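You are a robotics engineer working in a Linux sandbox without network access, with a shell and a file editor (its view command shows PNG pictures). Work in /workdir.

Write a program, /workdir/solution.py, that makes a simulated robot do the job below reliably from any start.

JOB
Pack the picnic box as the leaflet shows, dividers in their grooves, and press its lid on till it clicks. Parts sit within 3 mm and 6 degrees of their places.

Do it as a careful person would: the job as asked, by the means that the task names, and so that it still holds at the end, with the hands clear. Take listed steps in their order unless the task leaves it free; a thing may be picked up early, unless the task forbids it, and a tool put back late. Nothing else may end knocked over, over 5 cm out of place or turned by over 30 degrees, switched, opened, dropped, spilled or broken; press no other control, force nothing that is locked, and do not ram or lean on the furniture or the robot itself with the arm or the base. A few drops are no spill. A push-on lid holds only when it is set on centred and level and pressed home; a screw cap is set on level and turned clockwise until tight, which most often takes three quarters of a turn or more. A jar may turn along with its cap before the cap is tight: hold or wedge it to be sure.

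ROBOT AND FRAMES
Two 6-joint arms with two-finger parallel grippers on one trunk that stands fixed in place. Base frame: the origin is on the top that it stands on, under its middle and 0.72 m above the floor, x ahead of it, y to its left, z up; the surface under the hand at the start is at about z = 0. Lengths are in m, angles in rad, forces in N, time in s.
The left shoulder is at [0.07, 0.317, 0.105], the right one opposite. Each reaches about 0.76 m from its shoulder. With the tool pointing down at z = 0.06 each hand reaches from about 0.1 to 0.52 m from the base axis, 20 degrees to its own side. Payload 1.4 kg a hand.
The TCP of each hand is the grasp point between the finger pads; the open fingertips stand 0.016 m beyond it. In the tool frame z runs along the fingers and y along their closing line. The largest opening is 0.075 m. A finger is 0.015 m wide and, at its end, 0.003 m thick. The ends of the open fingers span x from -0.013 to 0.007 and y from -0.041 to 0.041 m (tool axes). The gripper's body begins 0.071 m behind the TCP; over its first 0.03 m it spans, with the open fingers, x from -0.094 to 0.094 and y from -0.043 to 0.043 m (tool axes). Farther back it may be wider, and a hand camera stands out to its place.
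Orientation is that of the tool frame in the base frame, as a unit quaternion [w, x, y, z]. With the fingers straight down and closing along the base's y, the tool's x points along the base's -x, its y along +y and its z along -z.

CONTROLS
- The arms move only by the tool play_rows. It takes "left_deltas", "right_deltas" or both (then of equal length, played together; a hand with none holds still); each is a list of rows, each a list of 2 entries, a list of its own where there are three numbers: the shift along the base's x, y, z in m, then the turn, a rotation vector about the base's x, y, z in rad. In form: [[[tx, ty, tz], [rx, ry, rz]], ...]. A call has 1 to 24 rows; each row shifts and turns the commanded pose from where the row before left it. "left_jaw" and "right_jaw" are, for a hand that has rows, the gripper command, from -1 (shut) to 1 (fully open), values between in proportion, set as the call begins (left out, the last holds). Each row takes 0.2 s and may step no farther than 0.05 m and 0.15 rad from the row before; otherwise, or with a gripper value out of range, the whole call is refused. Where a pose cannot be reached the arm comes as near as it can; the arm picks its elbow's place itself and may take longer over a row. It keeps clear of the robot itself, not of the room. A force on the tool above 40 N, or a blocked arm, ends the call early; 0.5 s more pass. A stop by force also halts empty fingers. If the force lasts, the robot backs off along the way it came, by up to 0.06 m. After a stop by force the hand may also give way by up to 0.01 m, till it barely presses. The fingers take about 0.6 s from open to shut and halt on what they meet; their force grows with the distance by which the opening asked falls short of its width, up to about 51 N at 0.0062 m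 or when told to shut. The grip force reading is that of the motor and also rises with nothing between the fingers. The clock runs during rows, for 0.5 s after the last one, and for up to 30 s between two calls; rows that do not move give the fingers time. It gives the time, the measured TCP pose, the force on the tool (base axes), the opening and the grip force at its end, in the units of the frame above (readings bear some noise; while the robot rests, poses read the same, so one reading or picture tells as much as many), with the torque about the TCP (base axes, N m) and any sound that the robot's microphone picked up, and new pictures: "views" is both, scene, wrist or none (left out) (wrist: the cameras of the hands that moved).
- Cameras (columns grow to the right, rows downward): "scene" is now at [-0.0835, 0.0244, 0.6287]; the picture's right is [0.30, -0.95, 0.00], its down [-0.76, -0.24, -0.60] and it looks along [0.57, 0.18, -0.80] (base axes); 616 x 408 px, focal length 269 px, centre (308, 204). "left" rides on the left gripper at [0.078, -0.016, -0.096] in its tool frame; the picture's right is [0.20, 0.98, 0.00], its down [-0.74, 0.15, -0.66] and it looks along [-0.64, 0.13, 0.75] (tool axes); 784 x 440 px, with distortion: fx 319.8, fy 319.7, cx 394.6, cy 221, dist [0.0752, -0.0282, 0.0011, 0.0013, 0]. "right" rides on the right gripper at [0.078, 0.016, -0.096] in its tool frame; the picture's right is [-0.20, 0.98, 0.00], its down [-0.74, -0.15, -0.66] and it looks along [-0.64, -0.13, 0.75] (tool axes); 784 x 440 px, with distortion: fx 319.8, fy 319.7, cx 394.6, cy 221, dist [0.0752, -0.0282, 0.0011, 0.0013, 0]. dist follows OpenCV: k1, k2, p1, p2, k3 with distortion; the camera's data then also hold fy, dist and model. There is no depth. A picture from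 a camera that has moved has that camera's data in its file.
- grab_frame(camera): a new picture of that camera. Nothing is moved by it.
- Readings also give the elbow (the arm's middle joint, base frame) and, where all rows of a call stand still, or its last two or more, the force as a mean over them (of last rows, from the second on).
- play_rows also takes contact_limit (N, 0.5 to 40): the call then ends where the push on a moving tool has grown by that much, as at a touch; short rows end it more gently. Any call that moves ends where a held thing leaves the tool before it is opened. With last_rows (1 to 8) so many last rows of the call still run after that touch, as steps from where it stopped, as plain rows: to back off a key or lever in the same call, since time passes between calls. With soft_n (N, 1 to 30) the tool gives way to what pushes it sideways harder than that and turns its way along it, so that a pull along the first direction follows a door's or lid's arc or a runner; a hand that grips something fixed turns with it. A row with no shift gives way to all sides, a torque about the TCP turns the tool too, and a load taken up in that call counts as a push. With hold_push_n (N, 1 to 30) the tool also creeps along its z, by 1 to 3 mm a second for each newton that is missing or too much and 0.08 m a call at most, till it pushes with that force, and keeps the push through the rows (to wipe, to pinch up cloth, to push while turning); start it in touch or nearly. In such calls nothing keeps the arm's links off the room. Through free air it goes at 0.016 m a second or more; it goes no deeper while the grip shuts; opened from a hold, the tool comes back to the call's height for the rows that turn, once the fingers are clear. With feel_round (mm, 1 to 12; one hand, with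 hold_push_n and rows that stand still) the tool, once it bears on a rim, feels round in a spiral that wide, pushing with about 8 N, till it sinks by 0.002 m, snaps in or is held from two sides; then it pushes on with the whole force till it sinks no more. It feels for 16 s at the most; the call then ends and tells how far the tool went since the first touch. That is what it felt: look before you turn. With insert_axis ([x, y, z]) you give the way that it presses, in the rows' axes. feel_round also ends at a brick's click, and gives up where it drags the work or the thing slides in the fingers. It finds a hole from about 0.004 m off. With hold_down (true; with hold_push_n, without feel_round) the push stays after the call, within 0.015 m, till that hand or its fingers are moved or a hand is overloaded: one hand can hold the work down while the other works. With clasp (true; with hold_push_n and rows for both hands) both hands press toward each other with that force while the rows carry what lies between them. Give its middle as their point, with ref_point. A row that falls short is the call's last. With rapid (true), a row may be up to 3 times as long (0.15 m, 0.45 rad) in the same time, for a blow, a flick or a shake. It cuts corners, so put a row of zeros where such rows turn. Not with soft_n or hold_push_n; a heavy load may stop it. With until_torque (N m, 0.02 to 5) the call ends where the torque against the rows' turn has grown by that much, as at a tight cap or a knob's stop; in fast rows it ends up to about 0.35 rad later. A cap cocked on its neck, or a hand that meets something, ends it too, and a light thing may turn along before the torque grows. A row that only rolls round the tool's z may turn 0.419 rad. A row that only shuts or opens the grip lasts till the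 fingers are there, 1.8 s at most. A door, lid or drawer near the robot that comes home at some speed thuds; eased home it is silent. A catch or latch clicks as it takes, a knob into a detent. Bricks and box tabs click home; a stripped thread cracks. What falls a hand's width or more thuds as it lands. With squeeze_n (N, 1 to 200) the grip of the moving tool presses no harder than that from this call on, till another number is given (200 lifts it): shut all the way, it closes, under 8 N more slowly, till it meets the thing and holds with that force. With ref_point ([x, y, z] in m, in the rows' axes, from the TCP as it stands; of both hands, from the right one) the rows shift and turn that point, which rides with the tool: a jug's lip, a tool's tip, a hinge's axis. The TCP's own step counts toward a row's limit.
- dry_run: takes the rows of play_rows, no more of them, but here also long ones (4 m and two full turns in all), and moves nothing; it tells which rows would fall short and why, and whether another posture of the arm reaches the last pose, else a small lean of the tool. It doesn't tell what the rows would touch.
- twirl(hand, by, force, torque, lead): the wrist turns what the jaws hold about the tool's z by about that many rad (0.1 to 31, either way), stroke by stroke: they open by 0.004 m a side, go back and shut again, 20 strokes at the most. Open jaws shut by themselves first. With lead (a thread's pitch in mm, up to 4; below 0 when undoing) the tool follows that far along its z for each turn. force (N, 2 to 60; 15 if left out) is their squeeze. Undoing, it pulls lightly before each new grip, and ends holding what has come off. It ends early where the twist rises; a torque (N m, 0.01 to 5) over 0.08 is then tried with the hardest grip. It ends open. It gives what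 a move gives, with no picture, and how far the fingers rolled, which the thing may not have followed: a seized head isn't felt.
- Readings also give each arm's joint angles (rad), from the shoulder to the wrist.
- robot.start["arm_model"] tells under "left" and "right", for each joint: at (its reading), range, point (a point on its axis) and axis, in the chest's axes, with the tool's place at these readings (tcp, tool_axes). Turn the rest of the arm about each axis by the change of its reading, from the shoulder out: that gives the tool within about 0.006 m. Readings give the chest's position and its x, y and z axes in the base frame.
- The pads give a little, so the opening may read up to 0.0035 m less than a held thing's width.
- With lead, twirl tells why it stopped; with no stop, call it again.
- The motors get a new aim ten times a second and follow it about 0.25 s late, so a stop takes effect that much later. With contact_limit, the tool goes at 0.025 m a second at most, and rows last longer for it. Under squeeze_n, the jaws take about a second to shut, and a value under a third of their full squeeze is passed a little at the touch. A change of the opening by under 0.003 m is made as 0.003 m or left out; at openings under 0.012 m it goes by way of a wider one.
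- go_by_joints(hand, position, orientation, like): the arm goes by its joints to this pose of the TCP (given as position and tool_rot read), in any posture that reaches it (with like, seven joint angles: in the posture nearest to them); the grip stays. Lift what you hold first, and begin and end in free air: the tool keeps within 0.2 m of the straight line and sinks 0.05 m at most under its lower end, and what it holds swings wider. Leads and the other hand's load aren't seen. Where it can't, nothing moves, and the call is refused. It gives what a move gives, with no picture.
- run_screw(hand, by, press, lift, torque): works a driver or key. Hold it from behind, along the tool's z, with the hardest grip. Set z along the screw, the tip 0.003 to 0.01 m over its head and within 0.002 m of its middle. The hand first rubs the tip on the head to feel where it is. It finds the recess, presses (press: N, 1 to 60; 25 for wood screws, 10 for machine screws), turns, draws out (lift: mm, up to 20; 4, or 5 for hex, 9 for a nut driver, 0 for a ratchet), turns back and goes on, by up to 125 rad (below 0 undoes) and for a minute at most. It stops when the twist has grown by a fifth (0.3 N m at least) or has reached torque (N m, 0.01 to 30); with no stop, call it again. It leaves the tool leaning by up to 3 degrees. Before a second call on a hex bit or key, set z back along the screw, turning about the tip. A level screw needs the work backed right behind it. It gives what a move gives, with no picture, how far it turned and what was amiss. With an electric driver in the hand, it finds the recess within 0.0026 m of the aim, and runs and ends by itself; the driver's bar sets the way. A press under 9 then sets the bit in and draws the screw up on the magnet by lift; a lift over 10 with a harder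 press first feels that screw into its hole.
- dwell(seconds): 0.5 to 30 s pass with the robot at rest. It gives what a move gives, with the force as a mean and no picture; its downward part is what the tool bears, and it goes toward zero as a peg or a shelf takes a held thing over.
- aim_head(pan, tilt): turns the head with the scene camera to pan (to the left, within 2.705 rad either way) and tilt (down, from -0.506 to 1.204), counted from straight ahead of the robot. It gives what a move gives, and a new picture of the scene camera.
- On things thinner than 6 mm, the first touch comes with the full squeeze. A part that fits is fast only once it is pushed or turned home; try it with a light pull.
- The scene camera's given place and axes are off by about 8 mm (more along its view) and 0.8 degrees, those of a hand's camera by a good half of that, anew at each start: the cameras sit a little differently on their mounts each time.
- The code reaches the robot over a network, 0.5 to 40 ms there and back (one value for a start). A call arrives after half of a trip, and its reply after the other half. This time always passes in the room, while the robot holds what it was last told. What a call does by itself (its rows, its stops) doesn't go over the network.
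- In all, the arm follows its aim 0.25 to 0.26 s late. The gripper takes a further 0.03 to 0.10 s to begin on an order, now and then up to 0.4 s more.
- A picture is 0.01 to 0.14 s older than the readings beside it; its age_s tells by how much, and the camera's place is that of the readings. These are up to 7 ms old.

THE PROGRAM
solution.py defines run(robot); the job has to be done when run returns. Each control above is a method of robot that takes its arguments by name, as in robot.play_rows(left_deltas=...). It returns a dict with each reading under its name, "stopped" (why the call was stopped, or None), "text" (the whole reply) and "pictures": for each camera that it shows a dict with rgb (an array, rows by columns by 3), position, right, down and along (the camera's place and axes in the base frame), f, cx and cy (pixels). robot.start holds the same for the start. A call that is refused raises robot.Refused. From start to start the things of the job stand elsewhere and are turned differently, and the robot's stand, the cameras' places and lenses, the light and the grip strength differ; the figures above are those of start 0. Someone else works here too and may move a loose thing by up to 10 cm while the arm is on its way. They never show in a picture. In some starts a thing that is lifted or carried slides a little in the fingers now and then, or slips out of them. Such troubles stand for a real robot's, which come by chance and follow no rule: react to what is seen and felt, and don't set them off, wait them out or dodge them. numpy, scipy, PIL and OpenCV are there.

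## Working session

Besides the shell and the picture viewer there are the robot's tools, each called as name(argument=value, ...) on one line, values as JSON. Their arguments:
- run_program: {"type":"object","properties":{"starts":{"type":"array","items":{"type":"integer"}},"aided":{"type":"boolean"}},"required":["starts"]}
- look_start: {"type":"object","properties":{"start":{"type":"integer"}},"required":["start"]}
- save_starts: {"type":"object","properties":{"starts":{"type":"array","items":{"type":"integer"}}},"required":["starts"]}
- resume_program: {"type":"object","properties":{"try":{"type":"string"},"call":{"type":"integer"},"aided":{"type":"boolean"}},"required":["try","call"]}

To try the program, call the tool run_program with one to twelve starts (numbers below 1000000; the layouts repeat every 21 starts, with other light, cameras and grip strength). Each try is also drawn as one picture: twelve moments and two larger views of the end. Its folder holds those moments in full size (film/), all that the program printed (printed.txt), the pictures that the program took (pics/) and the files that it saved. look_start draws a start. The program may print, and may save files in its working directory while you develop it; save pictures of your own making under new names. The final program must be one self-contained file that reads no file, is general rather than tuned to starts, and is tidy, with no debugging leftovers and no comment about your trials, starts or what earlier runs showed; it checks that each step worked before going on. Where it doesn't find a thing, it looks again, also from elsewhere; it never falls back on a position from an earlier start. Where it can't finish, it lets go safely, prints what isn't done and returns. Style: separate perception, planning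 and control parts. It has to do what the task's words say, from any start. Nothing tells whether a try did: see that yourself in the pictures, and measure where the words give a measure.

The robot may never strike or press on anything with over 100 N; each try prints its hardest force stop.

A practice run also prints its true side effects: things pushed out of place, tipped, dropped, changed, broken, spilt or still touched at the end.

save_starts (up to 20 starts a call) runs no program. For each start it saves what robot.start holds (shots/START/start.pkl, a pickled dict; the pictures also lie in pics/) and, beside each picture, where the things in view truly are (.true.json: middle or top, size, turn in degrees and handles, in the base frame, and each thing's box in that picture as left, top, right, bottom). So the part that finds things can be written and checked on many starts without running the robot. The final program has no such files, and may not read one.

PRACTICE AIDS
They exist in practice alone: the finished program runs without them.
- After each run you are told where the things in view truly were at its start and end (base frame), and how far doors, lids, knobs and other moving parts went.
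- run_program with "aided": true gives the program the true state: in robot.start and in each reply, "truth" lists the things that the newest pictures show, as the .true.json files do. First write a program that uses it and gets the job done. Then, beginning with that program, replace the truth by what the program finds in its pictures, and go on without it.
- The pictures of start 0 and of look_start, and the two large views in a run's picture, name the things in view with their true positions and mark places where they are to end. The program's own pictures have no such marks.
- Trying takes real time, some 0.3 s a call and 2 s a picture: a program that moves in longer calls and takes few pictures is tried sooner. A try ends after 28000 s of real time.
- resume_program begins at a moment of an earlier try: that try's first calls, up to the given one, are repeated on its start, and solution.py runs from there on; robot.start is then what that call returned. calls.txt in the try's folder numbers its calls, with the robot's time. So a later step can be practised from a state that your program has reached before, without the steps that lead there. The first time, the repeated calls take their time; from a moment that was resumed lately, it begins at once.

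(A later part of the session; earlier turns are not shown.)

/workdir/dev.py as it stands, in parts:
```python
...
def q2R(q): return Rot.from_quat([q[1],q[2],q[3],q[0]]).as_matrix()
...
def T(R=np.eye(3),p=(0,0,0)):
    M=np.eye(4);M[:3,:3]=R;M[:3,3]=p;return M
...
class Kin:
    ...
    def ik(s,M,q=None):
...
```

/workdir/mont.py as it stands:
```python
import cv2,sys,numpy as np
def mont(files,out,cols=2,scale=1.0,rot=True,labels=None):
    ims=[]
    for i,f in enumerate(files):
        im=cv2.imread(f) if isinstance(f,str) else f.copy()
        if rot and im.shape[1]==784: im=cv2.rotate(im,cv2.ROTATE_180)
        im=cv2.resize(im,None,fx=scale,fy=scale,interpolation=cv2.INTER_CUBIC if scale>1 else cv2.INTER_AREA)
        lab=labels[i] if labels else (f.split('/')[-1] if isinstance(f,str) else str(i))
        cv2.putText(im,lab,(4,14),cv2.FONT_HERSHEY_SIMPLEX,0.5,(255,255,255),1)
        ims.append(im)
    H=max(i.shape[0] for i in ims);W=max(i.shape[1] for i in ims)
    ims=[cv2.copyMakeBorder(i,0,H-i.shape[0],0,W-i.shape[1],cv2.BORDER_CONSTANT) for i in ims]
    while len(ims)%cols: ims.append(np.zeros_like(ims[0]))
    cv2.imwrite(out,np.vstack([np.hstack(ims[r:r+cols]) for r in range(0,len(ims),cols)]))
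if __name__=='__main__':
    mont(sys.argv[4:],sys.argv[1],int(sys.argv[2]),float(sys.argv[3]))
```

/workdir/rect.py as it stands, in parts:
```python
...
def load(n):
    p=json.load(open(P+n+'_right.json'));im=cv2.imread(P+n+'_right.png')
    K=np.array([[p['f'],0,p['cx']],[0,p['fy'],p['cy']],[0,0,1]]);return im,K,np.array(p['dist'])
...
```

```bash
cd /workdir && ls runs/006_start26/pics | head -80 | tr '\n' ' '; ls v | tr '\n' ' '; ls pics start0/pics; cat rect.py; python3 - <<'E'
import pickle
from mont import mont
import cv2
log=pickle.load(open('runs/006_start26/log.pkl','rb'))
ims=[];lab=[]
for i in [24,26,28,30,33,35,36,40]:
    r=log[i]
    for k,p in r['pictures'].items():
        ims.append(cv2.cvtColor(p['rgb'],cv2.COLOR_RGB2BGR));lab.append(f'{i} {k}')
mont(ims,'v/a.png',2,1,labels=lab)
E
```

```text
000_left.json 000_left.png 000_right.json 000_right.png 000_scene.json 000_scene.png 001_right.json 001_right.png 002_right.json 002_right.png 003_right.json 003_right.png 005_right.json 005_right.png 006_right.json 006_right.png 007_right.json 007_right.png 009_right.json 009_right.png 011_right.json 011_right.png 012_right.json 012_right.png 013_left.json 013_left.png 015_right.json 015_right.png 016_left.json 016_left.png 017_right.json 017_right.png 018_left.json 018_left.png 020_right.json 020_right.png 021_left.json 021_left.png 022_right.json 022_right.png 023_right.json 023_right.png 026_left.json 026_left.png 027_right.json 027_right.png 031_right.json 031_right.png 032_right.json 032_right.png 034_right.json 034_right.png 035_right.json 035_right.png 037_right.json 037_right.png 038_right.json 038_right.png 039_right.json 039_right.png 041_right.json 041_right.png 044_right.json 044_right.png 045_right.json 045_right.png 048_right.json 048_right.png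 049_left.json 049_left.png 050_left.json 050_left.png 052_left.json 052_left.png 053_left.json 053_left.png 054_left.json 054_left.png 056_left.json 056_left.png a.png b.png c.png cal5.pkl plan.png pics:

start0/pics:
000_left.json
000_left.png
000_right.json
000_right.png
000_scene.json
000_scene.png
from dev import *
P='runs/005_start5/pics/'
def load(n):
    p=json.load(open(P+n+'_right.json'));im=cv2.imread(P+n+'_right.png')
    K=np.array([[p['f'],0,p['cx']],[0,p['fy'],p['cy']],[0,0,1]]);return im,K,np.array(p['dist'])
S=6
def warp(im,K,D,H):
    u,v=np.meshgrid(np.arange(220*S)/S-110,85-np.arange(170*S)/S)
    X=np.stack([u,v,np.ones_like(u)],-1)@H.T
    X=X/X[...,2:]
    uv=cv2.projectPoints(X.reshape(-1,1,3),np.zeros(3),np.zeros(3),K,D)[0].reshape(u.shape+(2,)).astype('f4')
    return cv2.remap(im,uv[...,0],uv[...,1],cv2.INTER_LANCZOS4),cv2.remap(np.ones(im.shape[:2],'f4'),uv[...,0],uv[...,1],cv2.INTER_LINEAR)
im,K,D=load('007')
c=np.array([[1158-784,700-440],[1361-784,690-440],[1402-784,866-440],[1160-784,863-440]],float); c=[783,439]-c
W=np.array([[-98.5,72.5],[98.5,72.5],[98.5,-72.5],[-98.5,-72.5]])
x=cv2.undistortPoints(c.reshape(-1,1,2),K,D).reshape(-1,2)
H=cv2.getPerspectiveTransform(W.astype('f4'),x.astype('f4'))
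for it in range(3):
    w,_=warp(im,K,D,H); g=cv2.GaussianBlur(w[...,0].astype('f4'),(0,0),1.5)
    lines=[]
    for side in range(4):
        pts=[]
        for t in np.linspace(-0.85,0.85,60):
            s=np.arange(-4,5,0.1)
            if side==0: u,v=t*98+0*s,72.5+s
            if side==1: u,v=98.5+s,t*72+0*s
            if side==2: u,v=t*98+0*s,-72.5-s
            if side==3: u,v=-98.5-s,t*72+0*s
            pr=cv2.remap(g,((u+110)*S).astype('f4')[None],((85-v)*S).astype('f4')[None],cv2.INTER_LINEAR)[0]
            k=np.argmax(np.gradient(pr)); pts.append((u[k],v[k]))
        l=cv2.fitLine(np.array(pts,'f4'),cv2.DIST_HUBER,0,0.01,0.01).ravel()
        lines.append(np.cross([l[2],l[3],1],[l[2]+l[0],l[3]+l[1],1]))
    cs=[np.cross(lines[i-1],lines[i]) for i in range(4)];cs=np.array([c[:2]/c[2] for c in cs]);print(cs.round(2).tolist())
    H=H@cv2.getPerspectiveTransform((W+np.sign(W)*0.4).astype('f4'),cs.astype('f4'))
w,_=warp(im,K,D,H); ref=w.copy()
w=cv2.normalize(w,None,0,255,cv2.NORM_MINMAX)
for u in range(-100,101,10):
    cv2.line(w,((u+110)*S,0),((u+110)*S,12),(0,0,255),1);cv2.putText(w,str(u),((u+110)*S-12,26),0,0.4,(0,0,0),1)
for v in range(-80,81,10):
    cv2.line(w,(0,(85-v)*S),(12,(85-v)*S),(0,0,255),1);cv2.putText(w,str(v),(14,(85-v)*S+4),0,0.4,(0,0,0),1)
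cv2.imwrite('v/a.png',w); cv2.imwrite('v/plan.png',ref)
cs=np.array([[46,50],[1277,51],[1248,943],[48,943]])/S; cs=np.c_[cs[:,0]-110,85-cs[:,1]]
H=H@cv2.getPerspectiveTransform(W.astype('f4'),cs.astype('f4'))
def prof(g,u,v): return cv2.remap(g,((u+110)*S).astype('f4')[None],((85-v)*S).astype('f4')[None],cv2.INTER_LINEAR)[0]
for it in range(3):
    w,_=warp(im,K,D,H); g=cv2.GaussianBlur(w[...,1].astype('f4'),(0,0),1.5)
    lines=[]
    for side in range(4):
        pts=[]
        for t in np.linspace(-0.85,0.85,60):
            s=np.arange(-1.5,1.5,0.02)
            if side==0: u,v=t*98+0*s,72.5+s
            if side==1: u,v=98.5+s,t*72+0*s
            if side==2: u,v=t*98+0*s,-72.5-s
            if side==3: u,v=-98.5-s,t*72+0*s
            k=np.argmin(prof(g,u,v)); pts.append((u[k],v[k]))
        l=cv2.fitLine(np.array(pts,'f4'),cv2.DIST_HUBER,0,0.01,0.01).ravel()
        lines.append(np.cross([l[2],l[3],1],[l[2]+l[0],l[3]+l[1],1]))
    cs=[np.cross(lines[i-1],lines[i]) for i in range(4)];cs=np.array([c[:2]/c[2] for c in cs]);print(cs.round(2).tolist())
    H=H@cv2.getPerspectiveTransform(W.astype('f4'),cs.astype('f4'))
w,_=warp(im,K,D,H); g=cv2.GaussianBlur(w[...,1].astype('f4'),(0,0),1.0)
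def circ(c,r,mode='min'):
    c=np.array(c,float)
    for it in range(3):
        pts=[]
        for a in np.linspace(0,2*np.pi,72,endpoint=False):
            s=np.arange(r-2,r+2,0.05);u=c[0]+s*np.cos(a);v=c[1]+s*np.sin(a);k=np.argmin(prof(g,u,v));pts.append((u[k],v[k]))
        pts=np.array(pts);x=np.linalg.lstsq(np.c_[2*pts,np.ones(len(pts))],(pts**2).sum(1),rcond=None)[0];c=x[:2];r=np.sqrt(x[2]+c@c)
    return c.round(2),round(r,2)
for u in(-63,-21,21,63):print('roll',circ((u,43),17.5))
print('cup',circ((-64,-25),23),circ((-13,-25),23),'cake',circ((-64,-25),14.5),circ((-13,-25),14.5),'bottle',circ((80,-25),10),circ((80,-25),6.5))
from scipy.signal import find_peaks
s=np.arange(-100,100,0.05)
for v in(-25,-35,-55,4,12,22,-63):
    p=np.mean([prof(g,s,s*0+v+d) for d in(-1,0,1)],0);print('v',v,s[find_peaks(-p,prominence=6)[0]].round(1))
s=np.arange(-75,75,0.05)
for u in(33,55,-20,-90,90,0):
    p=np.mean([prof(g,s*0+u+d,s) for d in(-.5,0,.5)],0);print('u',u,s[find_peaks(-p,prominence=6)[0]].round(1))
w=cv2.normalize(w,None,0,255,cv2.NORM_MINMAX)
cv2.imwrite('v/a.png',w)
```

View /workdir/v/a.png

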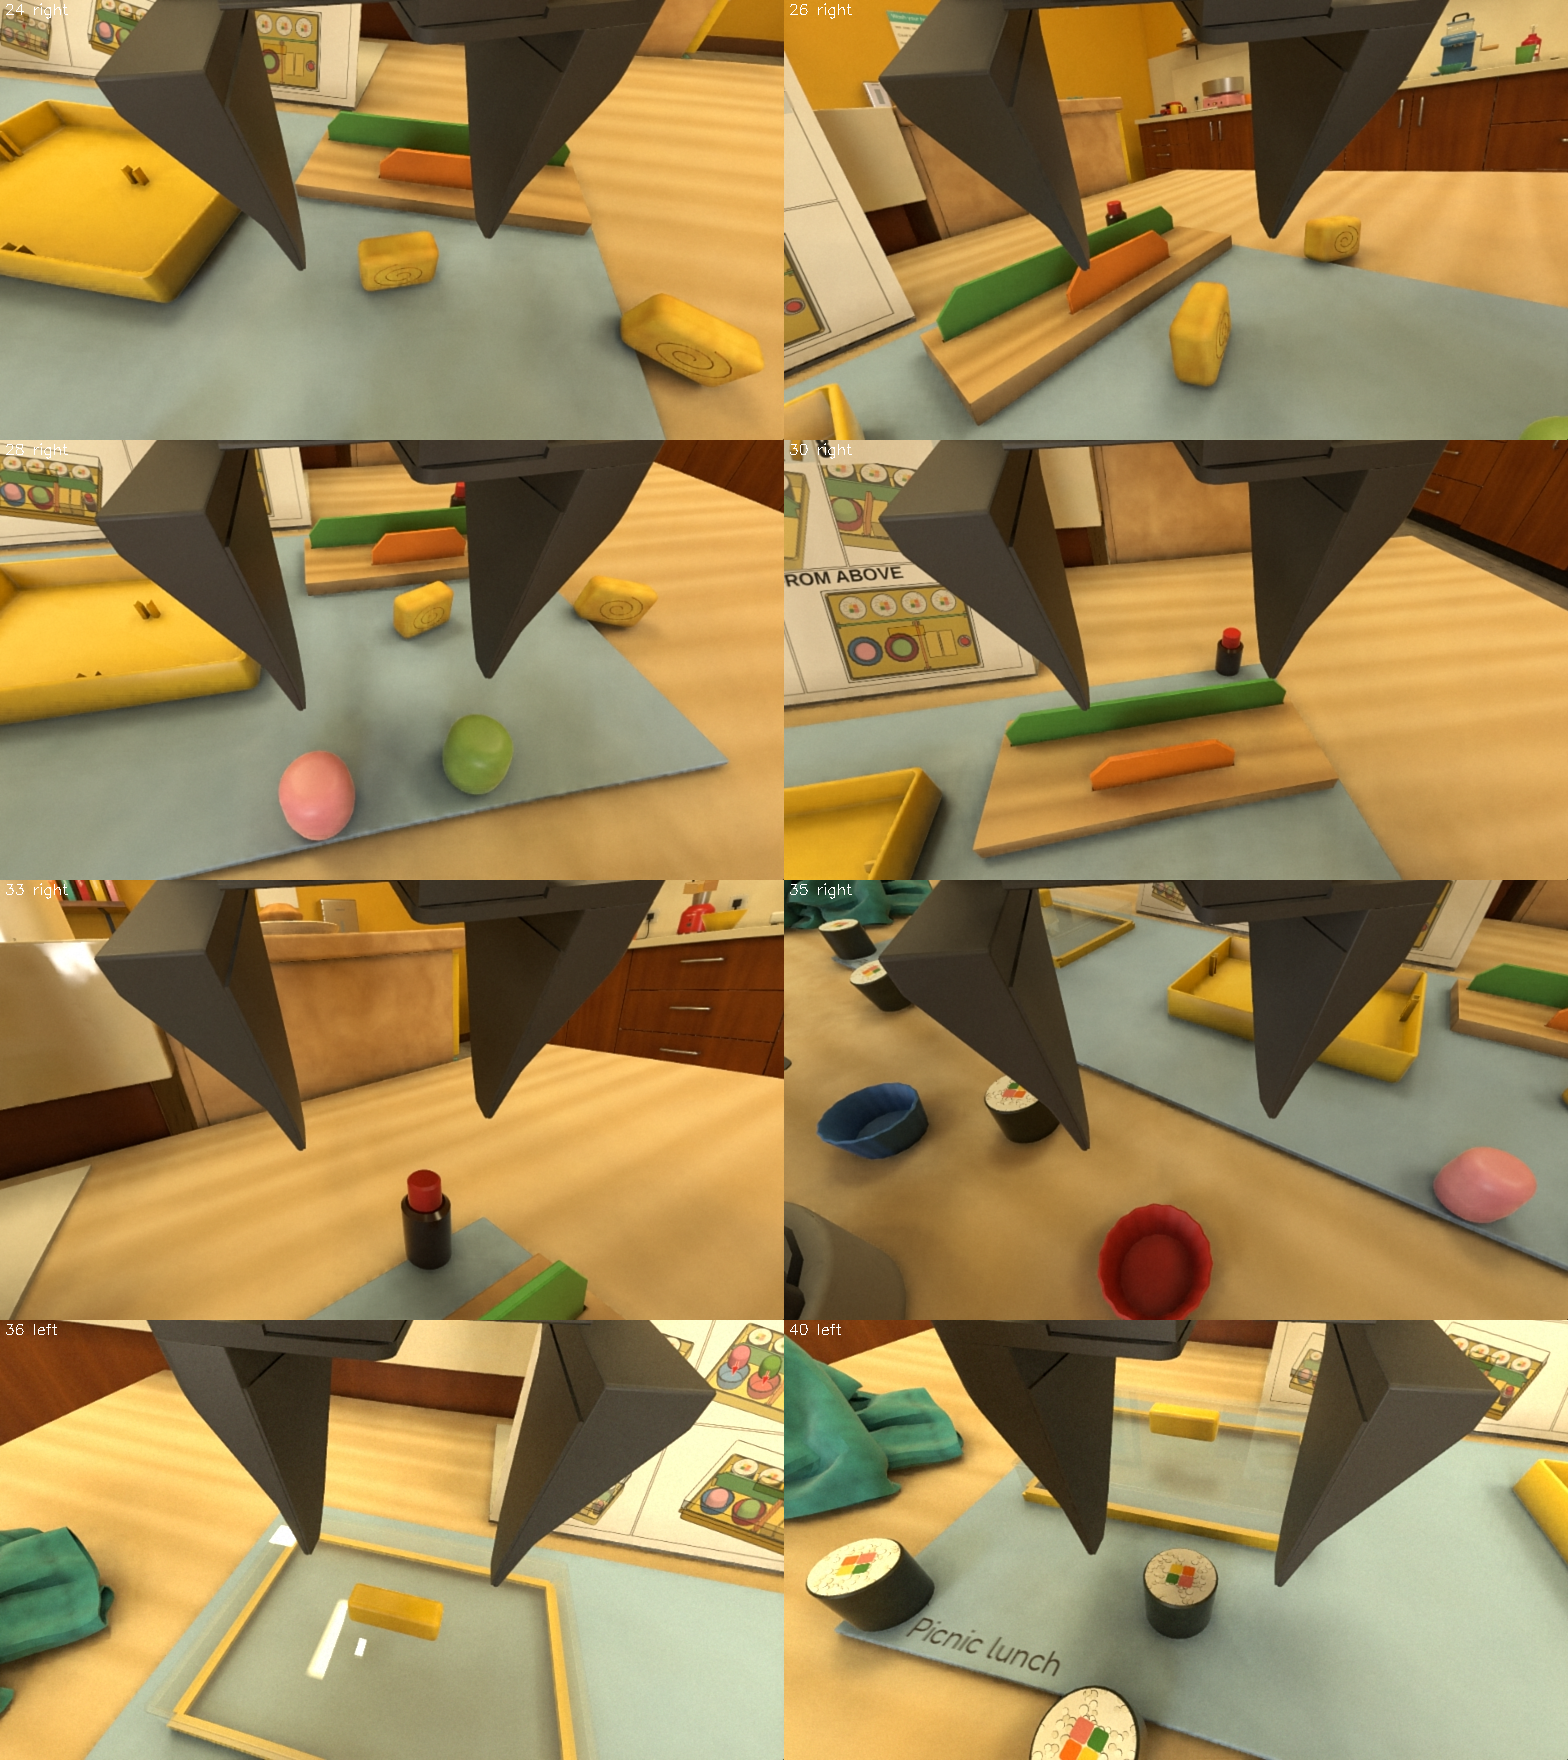

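View /workdir/start0/pics/000_scene.png

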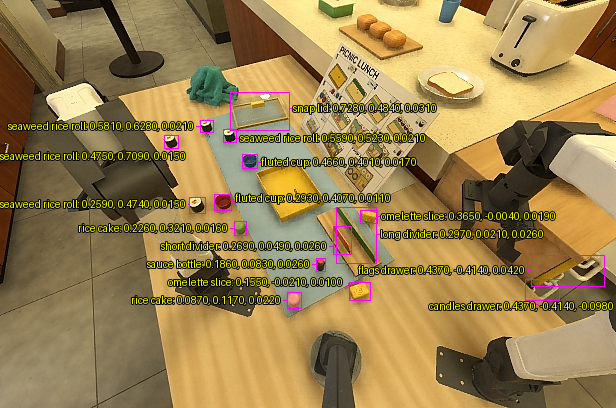

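```bash
cd /workdir && cat > lag.py <<'E'
from dev import *
np.set_printoptions(linewidth=200,suppress=True,precision=1)
for run in['005_start5','006_start26']:
    log=pickle.load(open(f'runs/{run}/log.pkl','rb'));st=log[0]
    kin={h:Kin(st['arm_model'][h]) for h in('left','right')}
    prev={h:np.array(st[h+'_joint angles'])[J] for h in kin}
    for r in log[1:]:
        if 'hand' not in r: continue
        h=r['hand'];k=kin[h];q=np.array(r[h+'_joint angles'])[J]
        qc=k.ik(r['cmd'],q);qr=k.ik(T(q2R(r[h+'_tool_rot']),r[h+'_position']),q)
        if qc is None or qr is None: continue
        if not any('hand ' in x for x in r): print(h[0],'move',((qr-prev[h])*1e3).round(0).astype(int),'err',(qr-qc)*1e3)
        prev[h]=qr
E
python3 lag.py | awk 'NR>8' | cut -c1-110 | head -60
```

```text
r move [ 186  169 -289  133  129  112] err [  4.2  21.1 -42.2  16.3  -0.4   1.4]
r move [ 182  199 -281   29  160   90] err [ 1.7 -3.2  5.8 -5.8 -2.6 -6.2]
r move [-151 -476  652  258 -131  150] err [ 2.1  1.2  2.1 -7.2  3.2 -5.4]
r move [ 101  227  -71  185 -265 -513] err [ 0.2 -6.   3.1  1.7  8.2  5. ]
r move [ 101  101 -164  276  241 -159] err [ -2.    4.1 -10.7   6.1  -4.9   5.3]
r move [-174 -455  621 -539 -378  448] err [  1.2   9.4 -10.4   8.4   4.9  -6.1]
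r move [ 159    2   30  120  385 1395] err [ 1.9 -1.9  2.9 -1.  -3.4 -3.7]
r move [  22   83 -288  329   89 -288] err [ 1.2  1.4 -3.7  1.3 -2.2  8.1]
r move [ -67  -65   84 -279 -169 -853] err [-1.5  2.5  0.2  1.8  1.5  4.3]
r move [-227  163 -165  106 -193 -129] err [-1.2 -8.9 12.3 -9.4  8.7  4.6]
r move [  257  -144   177  -245   -80 -1285] err [ 0.4  0.5 -0.1  0.1  4.7  3.7]
r move [-110  -40  175  -41  380 2181] err [ -0.2   1.2  -3.9   3.1  -5.1 -12.6]
r move [   55   -19  -119   125  -327 -1878] err [-1.9  2.2  0.9 -6.9  7.1  1.9]
r move [  31   21  136  108  222 2372] err [ -0.4   2.1  -8.2   3.9  -4.4 -10. ]
r move [   45   380  -501   288  -319 -2197] err [ 0.9 -2.  -1.6 -5.3  5.8  5.1]
r move [-326 -156  222 -214  -79  988] err [  1.5   9.8 -11.9  10.7   4.4  -4.4]
r move [  505    26   -62   121   571 -1228] err [-0.2  3.3 -4.7 -1.4 -3.1 -0.4]
r move [-341   84 -138   -7 -306 1238] err [  0.6   7.7 -14.1   8.6   8.   -3.4]
r move [ 1  1 -3 -2  0 -1] err [  2.4   4.7 -11.4   4.4   8.2  -3.6]
r move [ 0  1 -1  1  0  0] err [ 3.7  1.5 -6.8  3.1  8.2 -2.3]
r move [-2  4 -4  0  0  0] err [ 3.3  2.1 -5.4  1.   8.2 -0.8]
r move [ -1   7 -12   4  -2  -1] err [  3.2   5.3 -11.6   3.    6.4  -0.8]
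r move [0 0 0 0 0 0] err [  2.1   8.8 -17.3   5.3   6.4  -1.9]
r move [ 2 -3  7 -4  2  2] err [  3.   10.  -16.    3.8   8.2  -1. ]
r move [ 1 -5  8  0 -2 -1] err [  2.3   8.7 -13.7   6.2   6.2  -3.6]
r move [ 0 -2  6  0  0  0] err [  1.   10.1 -13.2   8.7   6.   -4.9]
r move [ 2 -2 -1  1  1  2] err [  0.9   6.2 -10.8   8.4   7.   -5. ]
r move [ 2  0 -4 -1  0  4] err [  0.4   4.5 -11.1   6.1   7.2  -3.6]
r move [ 0  0 -1  1  0  0] err [-1.5  2.5 -8.5  5.5  7.2 -5.5]
r move [ 5  1 -1  0  0  5] err [ 1.   1.  -6.2  4.7  7.2 -3. ]
r move [-2  0 -2  0  1 -2] err [  1.1   3.5 -11.5   5.8   8.2  -2.9]
r move [-1  0  4  1  0 -1] err [  2.6   5.8 -11.2   7.7   7.9  -1.4]
r move [-2 -4 12 -5 -2  0] err [ 2.5  4.1 -2.7  4.3  5.9  0.5]
r move [-3 -1  2 -1  0  1] err [ 1.3  5.4 -4.3  4.6  5.9  3.3]
r move [ 0  1 -7  2 -1  0] err [ 1.3  6.9 -6.9  3.1  5.2  3.3]
r move [ 0  0 -3  1  1  0] err [ 1.6  7.  -5.5 -0.2  6.2  3.6]
r move [ 0 -1  0  1  0  0] err [ 2.   5.8 -1.4 -3.2  6.2  4. ]
r move [ 0 -2 -2  4  0 -2] err [ 1.9  4.2  0.4 -3.3  6.2  1.9]
r move [0 0 0 0 0 0] err [ 1.9  4.2 -3.6  0.6  6.2  1.9]
r move [0 0 4 1 0 0] err [ 2.3  3.8 -3.5  5.4  6.   2.3]
r move [-1  1  0 -1  0  1] err [ 1.7  4.8 -7.8  8.7  6.   3.8]
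r move [ 1 -1  2 -1  0 -1] err [  2.7   4.3 -10.1  11.5   5.9   2.7]
r move [ 407  -26  164 -135    0  397] err [-1.3  7.1 -7.4  6.9 -5.  -5.3]
r move [-2 -3  1 -1 -1 -2] err [-3.   3.6 -6.   6.3 -6.  -7. ]
r move [ 4  0  0 -1  9  2] err [ 1.4  3.4 -5.6  5.6  2.9 -4.6]
r move [-3  2 -4  1 -2  1] err [-1.1  5.  -9.4  7.1  1.  -3.1]
r move [ 0  0 -1  0  0  0] err [ -1.3   5.3 -10.    7.2   1.   -3.3]
r move [0 0 0 0 0 0] err [-1.5  5.2 -9.8  7.2  1.  -3.5]
r move [ 0  0 -1  0  0  0] err [ -1.8   5.4 -10.4   7.7   1.   -3.8]
r move [ 215 -770  662 -657 -172 -580] err [-3.   5.7 -6.   9.   1.9  2.6]
l move [  840   161  -110   -55     0 -1434] err [ 4.  -8.9 19.8 -9.8 -3.8  4.9]
l move [-178  154 -268  108    5 2168] err [ 2.2 -1.2 -4.7  1.5  1.1 -7. ]
l move [ -34 -158  273 -109    0  753] err [ 1.9  2.5  1.1 -1.8  1.  -6.1]
l move [ 1  2 -2  2  1  4] err [ 3.1  4.  -1.1  0.6  1.9 -2.2]
l move [  207     6    -8     0    -1 -2927] err [ 0.4 -5.2 15.3 -8.1  0.6  3.2]
l move [-499 -481  648 -163   -1 1757] err [ 1.8  3.5 -4.9  7.7 -0.1 -8.2]
r move [-286  469 -363  652  172  503] err [ 0.4 -4.1 -0.1  0.4  1.3 -7.6]
r move [-318   -9  195 -180    3 -674] err [ 1.4  3.9 -4.3  1.7  4.3  3.7]
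r move [ -168  -175   159    65  -343 -1381] err [ 0.1  1.5  1.  -5.6  6.3  3.6]
r move [ 269 -134  153 -439  710 2466] err [ 0.1  2.8 -2.2  4.9 -3.4 -6.3]
```

```bash
cd /workdir && cat col.py; python3 -c "
import pickle
st=pickle.load(open('shots/5/start.pkl','rb'))
import json
print(json.dumps(st['arm_model']['right']))
print(json.dumps(st['arm_model']['left']))
print([k for k in st])
"; tail -30 runs/006_start26/printed.txt | cut -c1-400 | tail -5
```

```text
from fit0 import *
import glob,collections
from mont import mont
np.set_printoptions(linewidth=200,suppress=True)
rows=[];S=collections.defaultdict(list)
for d in sorted(glob.glob('shots/*'),key=lambda s:int(s[6:])):
    st=pickle.load(open(d+'/start.pkl','rb'));straight=st['left_position'][0]>.3
    B=T(Rz(-90),[.35,-.03,0]) if straight else T(Rz(-135),[.438,.297,0])
    p=st['pictures']['scene'];pic=Pic(p)
    def at(X):
        uv=pic.proj(ap(inv(pic.T)@B,np.array(X,float))).astype('f4')
        return np.median(cv2.remap(pic.rgb,uv[None,:,0],uv[None,:,1],cv2.INTER_LINEAR)[0],0)
    mat=at([[u,v,.006] for u in(-.13,-.1,-.07,0,.1) for v in(-.12,-.1)])
    c=dict(mat=mat,wood=at([[u,-.2,0] for u in np.linspace(-.1,.3,9)]),box=at([[.072+u,.01+v,.009] for u in(-.04,0,.04) for v in(-.03,.03)]),rack=at([[.295+u,.075,.018] for u in(-.08,-.07,.07,.08)]),leaf=at([[u,.2,.035] for u in np.linspace(-.19,.19,15)]))
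    for th in json.load(open(d+'/pics/000_scene.true.json'))['things']:
        l,t,r,b=th['box'];px=pic.rgb[t:b+1,l:r+1].reshape(-1,3);n=th['name']
        if n in('rice cake','fluted cup','omelette slice'):
            m=np.median(pic.rgb[(t+b)//2-1:(t+b)//2+2,(l+r)//2-1:(l+r)//2+2].reshape(-1,3),0)
            if n=='rice cake': n='pink' if m[0]>m[1]*1.15 else 'lime'
            if n=='fluted cup': n='red' if m[0]>m[2]*1.5 else 'blue'
            c[n]=m
        if n=='long divider': c['green']=np.median(px[np.argsort(px[:,0]/px[:,1].clip(1)+px[:,2]/px[:,1].clip(1))[:60]],0)
        if n=='short divider': c['orange']=np.median(px[np.argsort(px[:,1]/px[:,0].clip(1))[:25]],0)
        if n=='seaweed rice roll': c['nori']=np.median(px[np.argsort(px.sum(1))[:25]],0);c['rice']=np.median(px[np.argsort(-px.sum(1))[:15]],0)
    for k,v in c.items(): S[k].append(np.r_[v,v/mat*[150,160,160]])
def hsv(a): return cv2.cvtColor((a[None]/255).astype('f4'),cv2.COLOR_RGB2HSV)[0]
for k,v in S.items():
    v=np.array(v);o=''
    for a in(v[:,:3],v[:,3:]):
        h=hsv(a);h[:,0]=(h[:,0]+60)%360-60;q=np.percentile(h,[3,50,97],axis=0)
        o+=f" H{q[:,0].round(0)} S{q[:,1].round(2)} V{q[:,2].round(2)} |"
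    print(k[:8].ljust(8),o)
{"at": [0.00419, 0.43371, 0.0, 1.27095, 1.44059, 1.56643, 0.00925], "range": [[-2.58309, 3.01942], [-1.53589, 2.05949], [0.0, 0.0], [0.03491, 3.05433], [-1.53589, 1.53589], [0.03491, 3.10669], [-2.05949, 2.05949]], "point": [[0.06, -0.3, -0.0409], [0.08, -0.2999, 0.0], [0.08, -0.2999, 0.0], [0.191, -0.2994, 0.2396], [0.4418, -0.2984, 0.2663], [0.481, -0.2982, 0.1922], [0.4414, -0.2982, 0.157]], "axis": [[0.0, 0.0, 1.0], [-0.0042, 1.0, 0.0], [0.0, 0.0, 0.0], [-0.0042, 1.0, 0.0], [-0.0042, 1.0, 0.0], [-1.0, -0.0042, 0.0038], [-0.0038, 0.0044, -1.0]], "slides": [false, false, false, false, false, false, false], "tcp": [0.3969, -0.2974, 0.0262], "tool_axes": [[-1.0, 0.0051, 0.0038], [0.0051, 1.0, 0.0044], [-0.0038, 0.0044, -1.0]]}
{"at": [0.00419, 0.43441, 0.0, 1.26693, 1.44513, 1.56678, 0.00803], "range": [[-2.58309, 3.01942], [-1.53589, 2.05949], [0.0, 0.0], [0.03491, 3.05433], [-1.53589, 1.53589], [0.03491, 3.10669], [-2.05949, 2.05949]], "point": [[0.06, 0.3, -0.0409], [0.08, 0.2999, 0.0], [0.08, 0.2999, 0.0], [0.1911, 0.2994, 0.2395], [0.4418, 0.2984, 0.2671], [0.481, 0.2982, 0.1929], [0.4413, 0.2983, 0.1578]], "axis": [[0.0, 0.0, -1.0], [0.0042, 1.0, 0.0], [0.0, 0.0, 0.0], [0.0042, 1.0, 0.0], [0.0042, 1.0, 0.0], [1.0, -0.0042, -0.0049], [0.0049, 0.004, 1.0]], "slides": [false, false, false, false, false, false, false], "tcp": [0.3967, 0.2976, 0.0271], "tool_axes": [[-1.0, -0.0038, 0.0049], [-0.0038, 1.0, -0.0039], [-0.0049, -0.004, -1.0]]}
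['stopped', 'text', 'clock', 'left_position', 'left_tool_rot', 'left_wrist_force', 'left_wrist_torque', 'left_grip_width', 'left_gripper_force', 'left_joint angles', 'left_elbow', 'right_position', 'right_tool_rot', 'right_wrist_force', 'right_wrist_torque', 'right_grip_width', 'right_gripper_force', 'right_joint angles', 'right_elbow', 'chest position', 'chest axes', 'head pan, tilt', 'pictures', 'arm_model']
left [0.38 0.24 0.1 ] err [-0.9  0.6 -1. ] [-0.    0.16  0.16] None 84.3 [1.4, -0.1, 0.0] []
left [0.38  0.24  0.085] err [-0.9  1.8 -0.6] [ 0.62 -0.02 -0.38] None 86.8 [2.0, -0.6, 0.6] []
left [0.4  0.24 0.09] err [-1.1  0.9 -0.2] [-0.03  0.27 -0.25] None 89.2 [2.4, -0.3, 0.5] []
left [0.25 0.21 0.07] err [0.1 2.  0.2] [ 0.23 -0.34  0.  ] None 91.3 [-1.1, 0.8, -0.2] []
left [0.13 0.07 0.06] err [60.7 45.9  3.9] [ 0.31  0.19 30.56] None 93.3 [-1.4, 0.0, -0.3] ['left hand out of reach, approached as far as the arm can:row 7 (row 7: the arm would meet the other arm; short by 0.017 m and 0.122 rad)']
```

```bash
cd /workdir && sed -i "s/        l,t,r,b=th\['box'\];/        if 'box' not in th: continue\n        l,t,r,b=th['box'];/" col.py && python3 col.py; python3 - <<'E'
from mont import mont
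mont([f'shots/{n}/pics/000_scene.png' for n in (1,2,3,4,5,7,9,12,13,17,20,22)],'v/a.png',3,0.9)
E
```

```text
mat       H[58. 75. 99.] S[0.11 0.14 0.18] V[0.51 0.64 0.74] | H[180. 180. 180.] S[0.06 0.06 0.06] V[0.63 0.63 0.63] |
wood      H[33. 37. 40.] S[0.55 0.58 0.62] V[0.63 0.79 0.93] | H[33. 36. 37.] S[0.46 0.5  0.53] V[0.69 0.75 0.84] |
box       H[41. 42. 46.] S[0.74 0.84 0.88] V[0.75 0.93 1.  ] | H[42. 43. 48.] S[0.69 0.81 0.84] V[0.81 0.89 0.98] |
rack      H[33. 35. 39.] S[0.6  0.64 0.7 ] V[0.49 0.69 0.85] | H[32. 35. 37.] S[0.52 0.56 0.62] V[0.53 0.7  0.79] |
leaf      H[32. 38. 48.] S[0.29 0.46 0.6 ] V[0.51 0.64 0.83] | H[26. 34. 44.] S[0.14 0.35 0.51] V[0.54 0.61 0.78] |
nori      H[26. 43. 75.] S[0.37 0.9  1.  ] V[0.07 0.13 0.19] | H[26. 42. 78.] S[0.27 0.88 1.  ] V[0.09 0.13 0.18] |
rice      H[38. 51. 60.] S[0.14 0.26 0.35] V[0.87 1.   1.  ] | H[ 27.  41. 114.] S[0.04 0.12 0.21] V[0.85 0.95 1.06] |
green     H[74. 79. 87.] S[0.76 0.87 1.  ] V[0.17 0.25 0.29] | H[76. 80. 89.] S[0.73 0.84 1.  ] V[0.2  0.24 0.27] |
orange    H[22. 25. 27.] S[0.92 0.97 1.  ] V[0.37 0.54 0.66] | H[23. 26. 27.] S[0.91 0.96 1.  ] V[0.4  0.51 0.61] |
blue      H[189. 201. 206.] S[0.19 0.36 0.46] V[0.22 0.32 0.39] | H[209. 213. 216.] S[0.31 0.46 0.52] V[0.31 0.37 0.42] |
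pink      H[ 8. 15. 19.] S[0.38 0.49 0.56] V[0.73 0.92 1.  ] | H[-6.  5. 11.] S[0.31 0.39 0.46] V[0.73 0.87 0.92] |
red       H[ 6.  9. 10.] S[0.78 0.81 0.85] V[0.37 0.49 0.61] | H[4. 7. 8.] S[0.74 0.78 0.83] V[0.41 0.46 0.54] |
lime      H[64. 69. 74.] S[0.52 0.58 0.67] V[0.36 0.61 0.75] | H[70. 73. 78.] S[0.46 0.51 0.6 ] V[0.38 0.6  0.72] |
omelette  H[38. 41. 47.] S[0.69 0.78 0.89] V[0.51 0.92 1.  ] | H[39. 42. 50.] S[0.61 0.74 0.86] V[0.57 0.87 0.96] |
```

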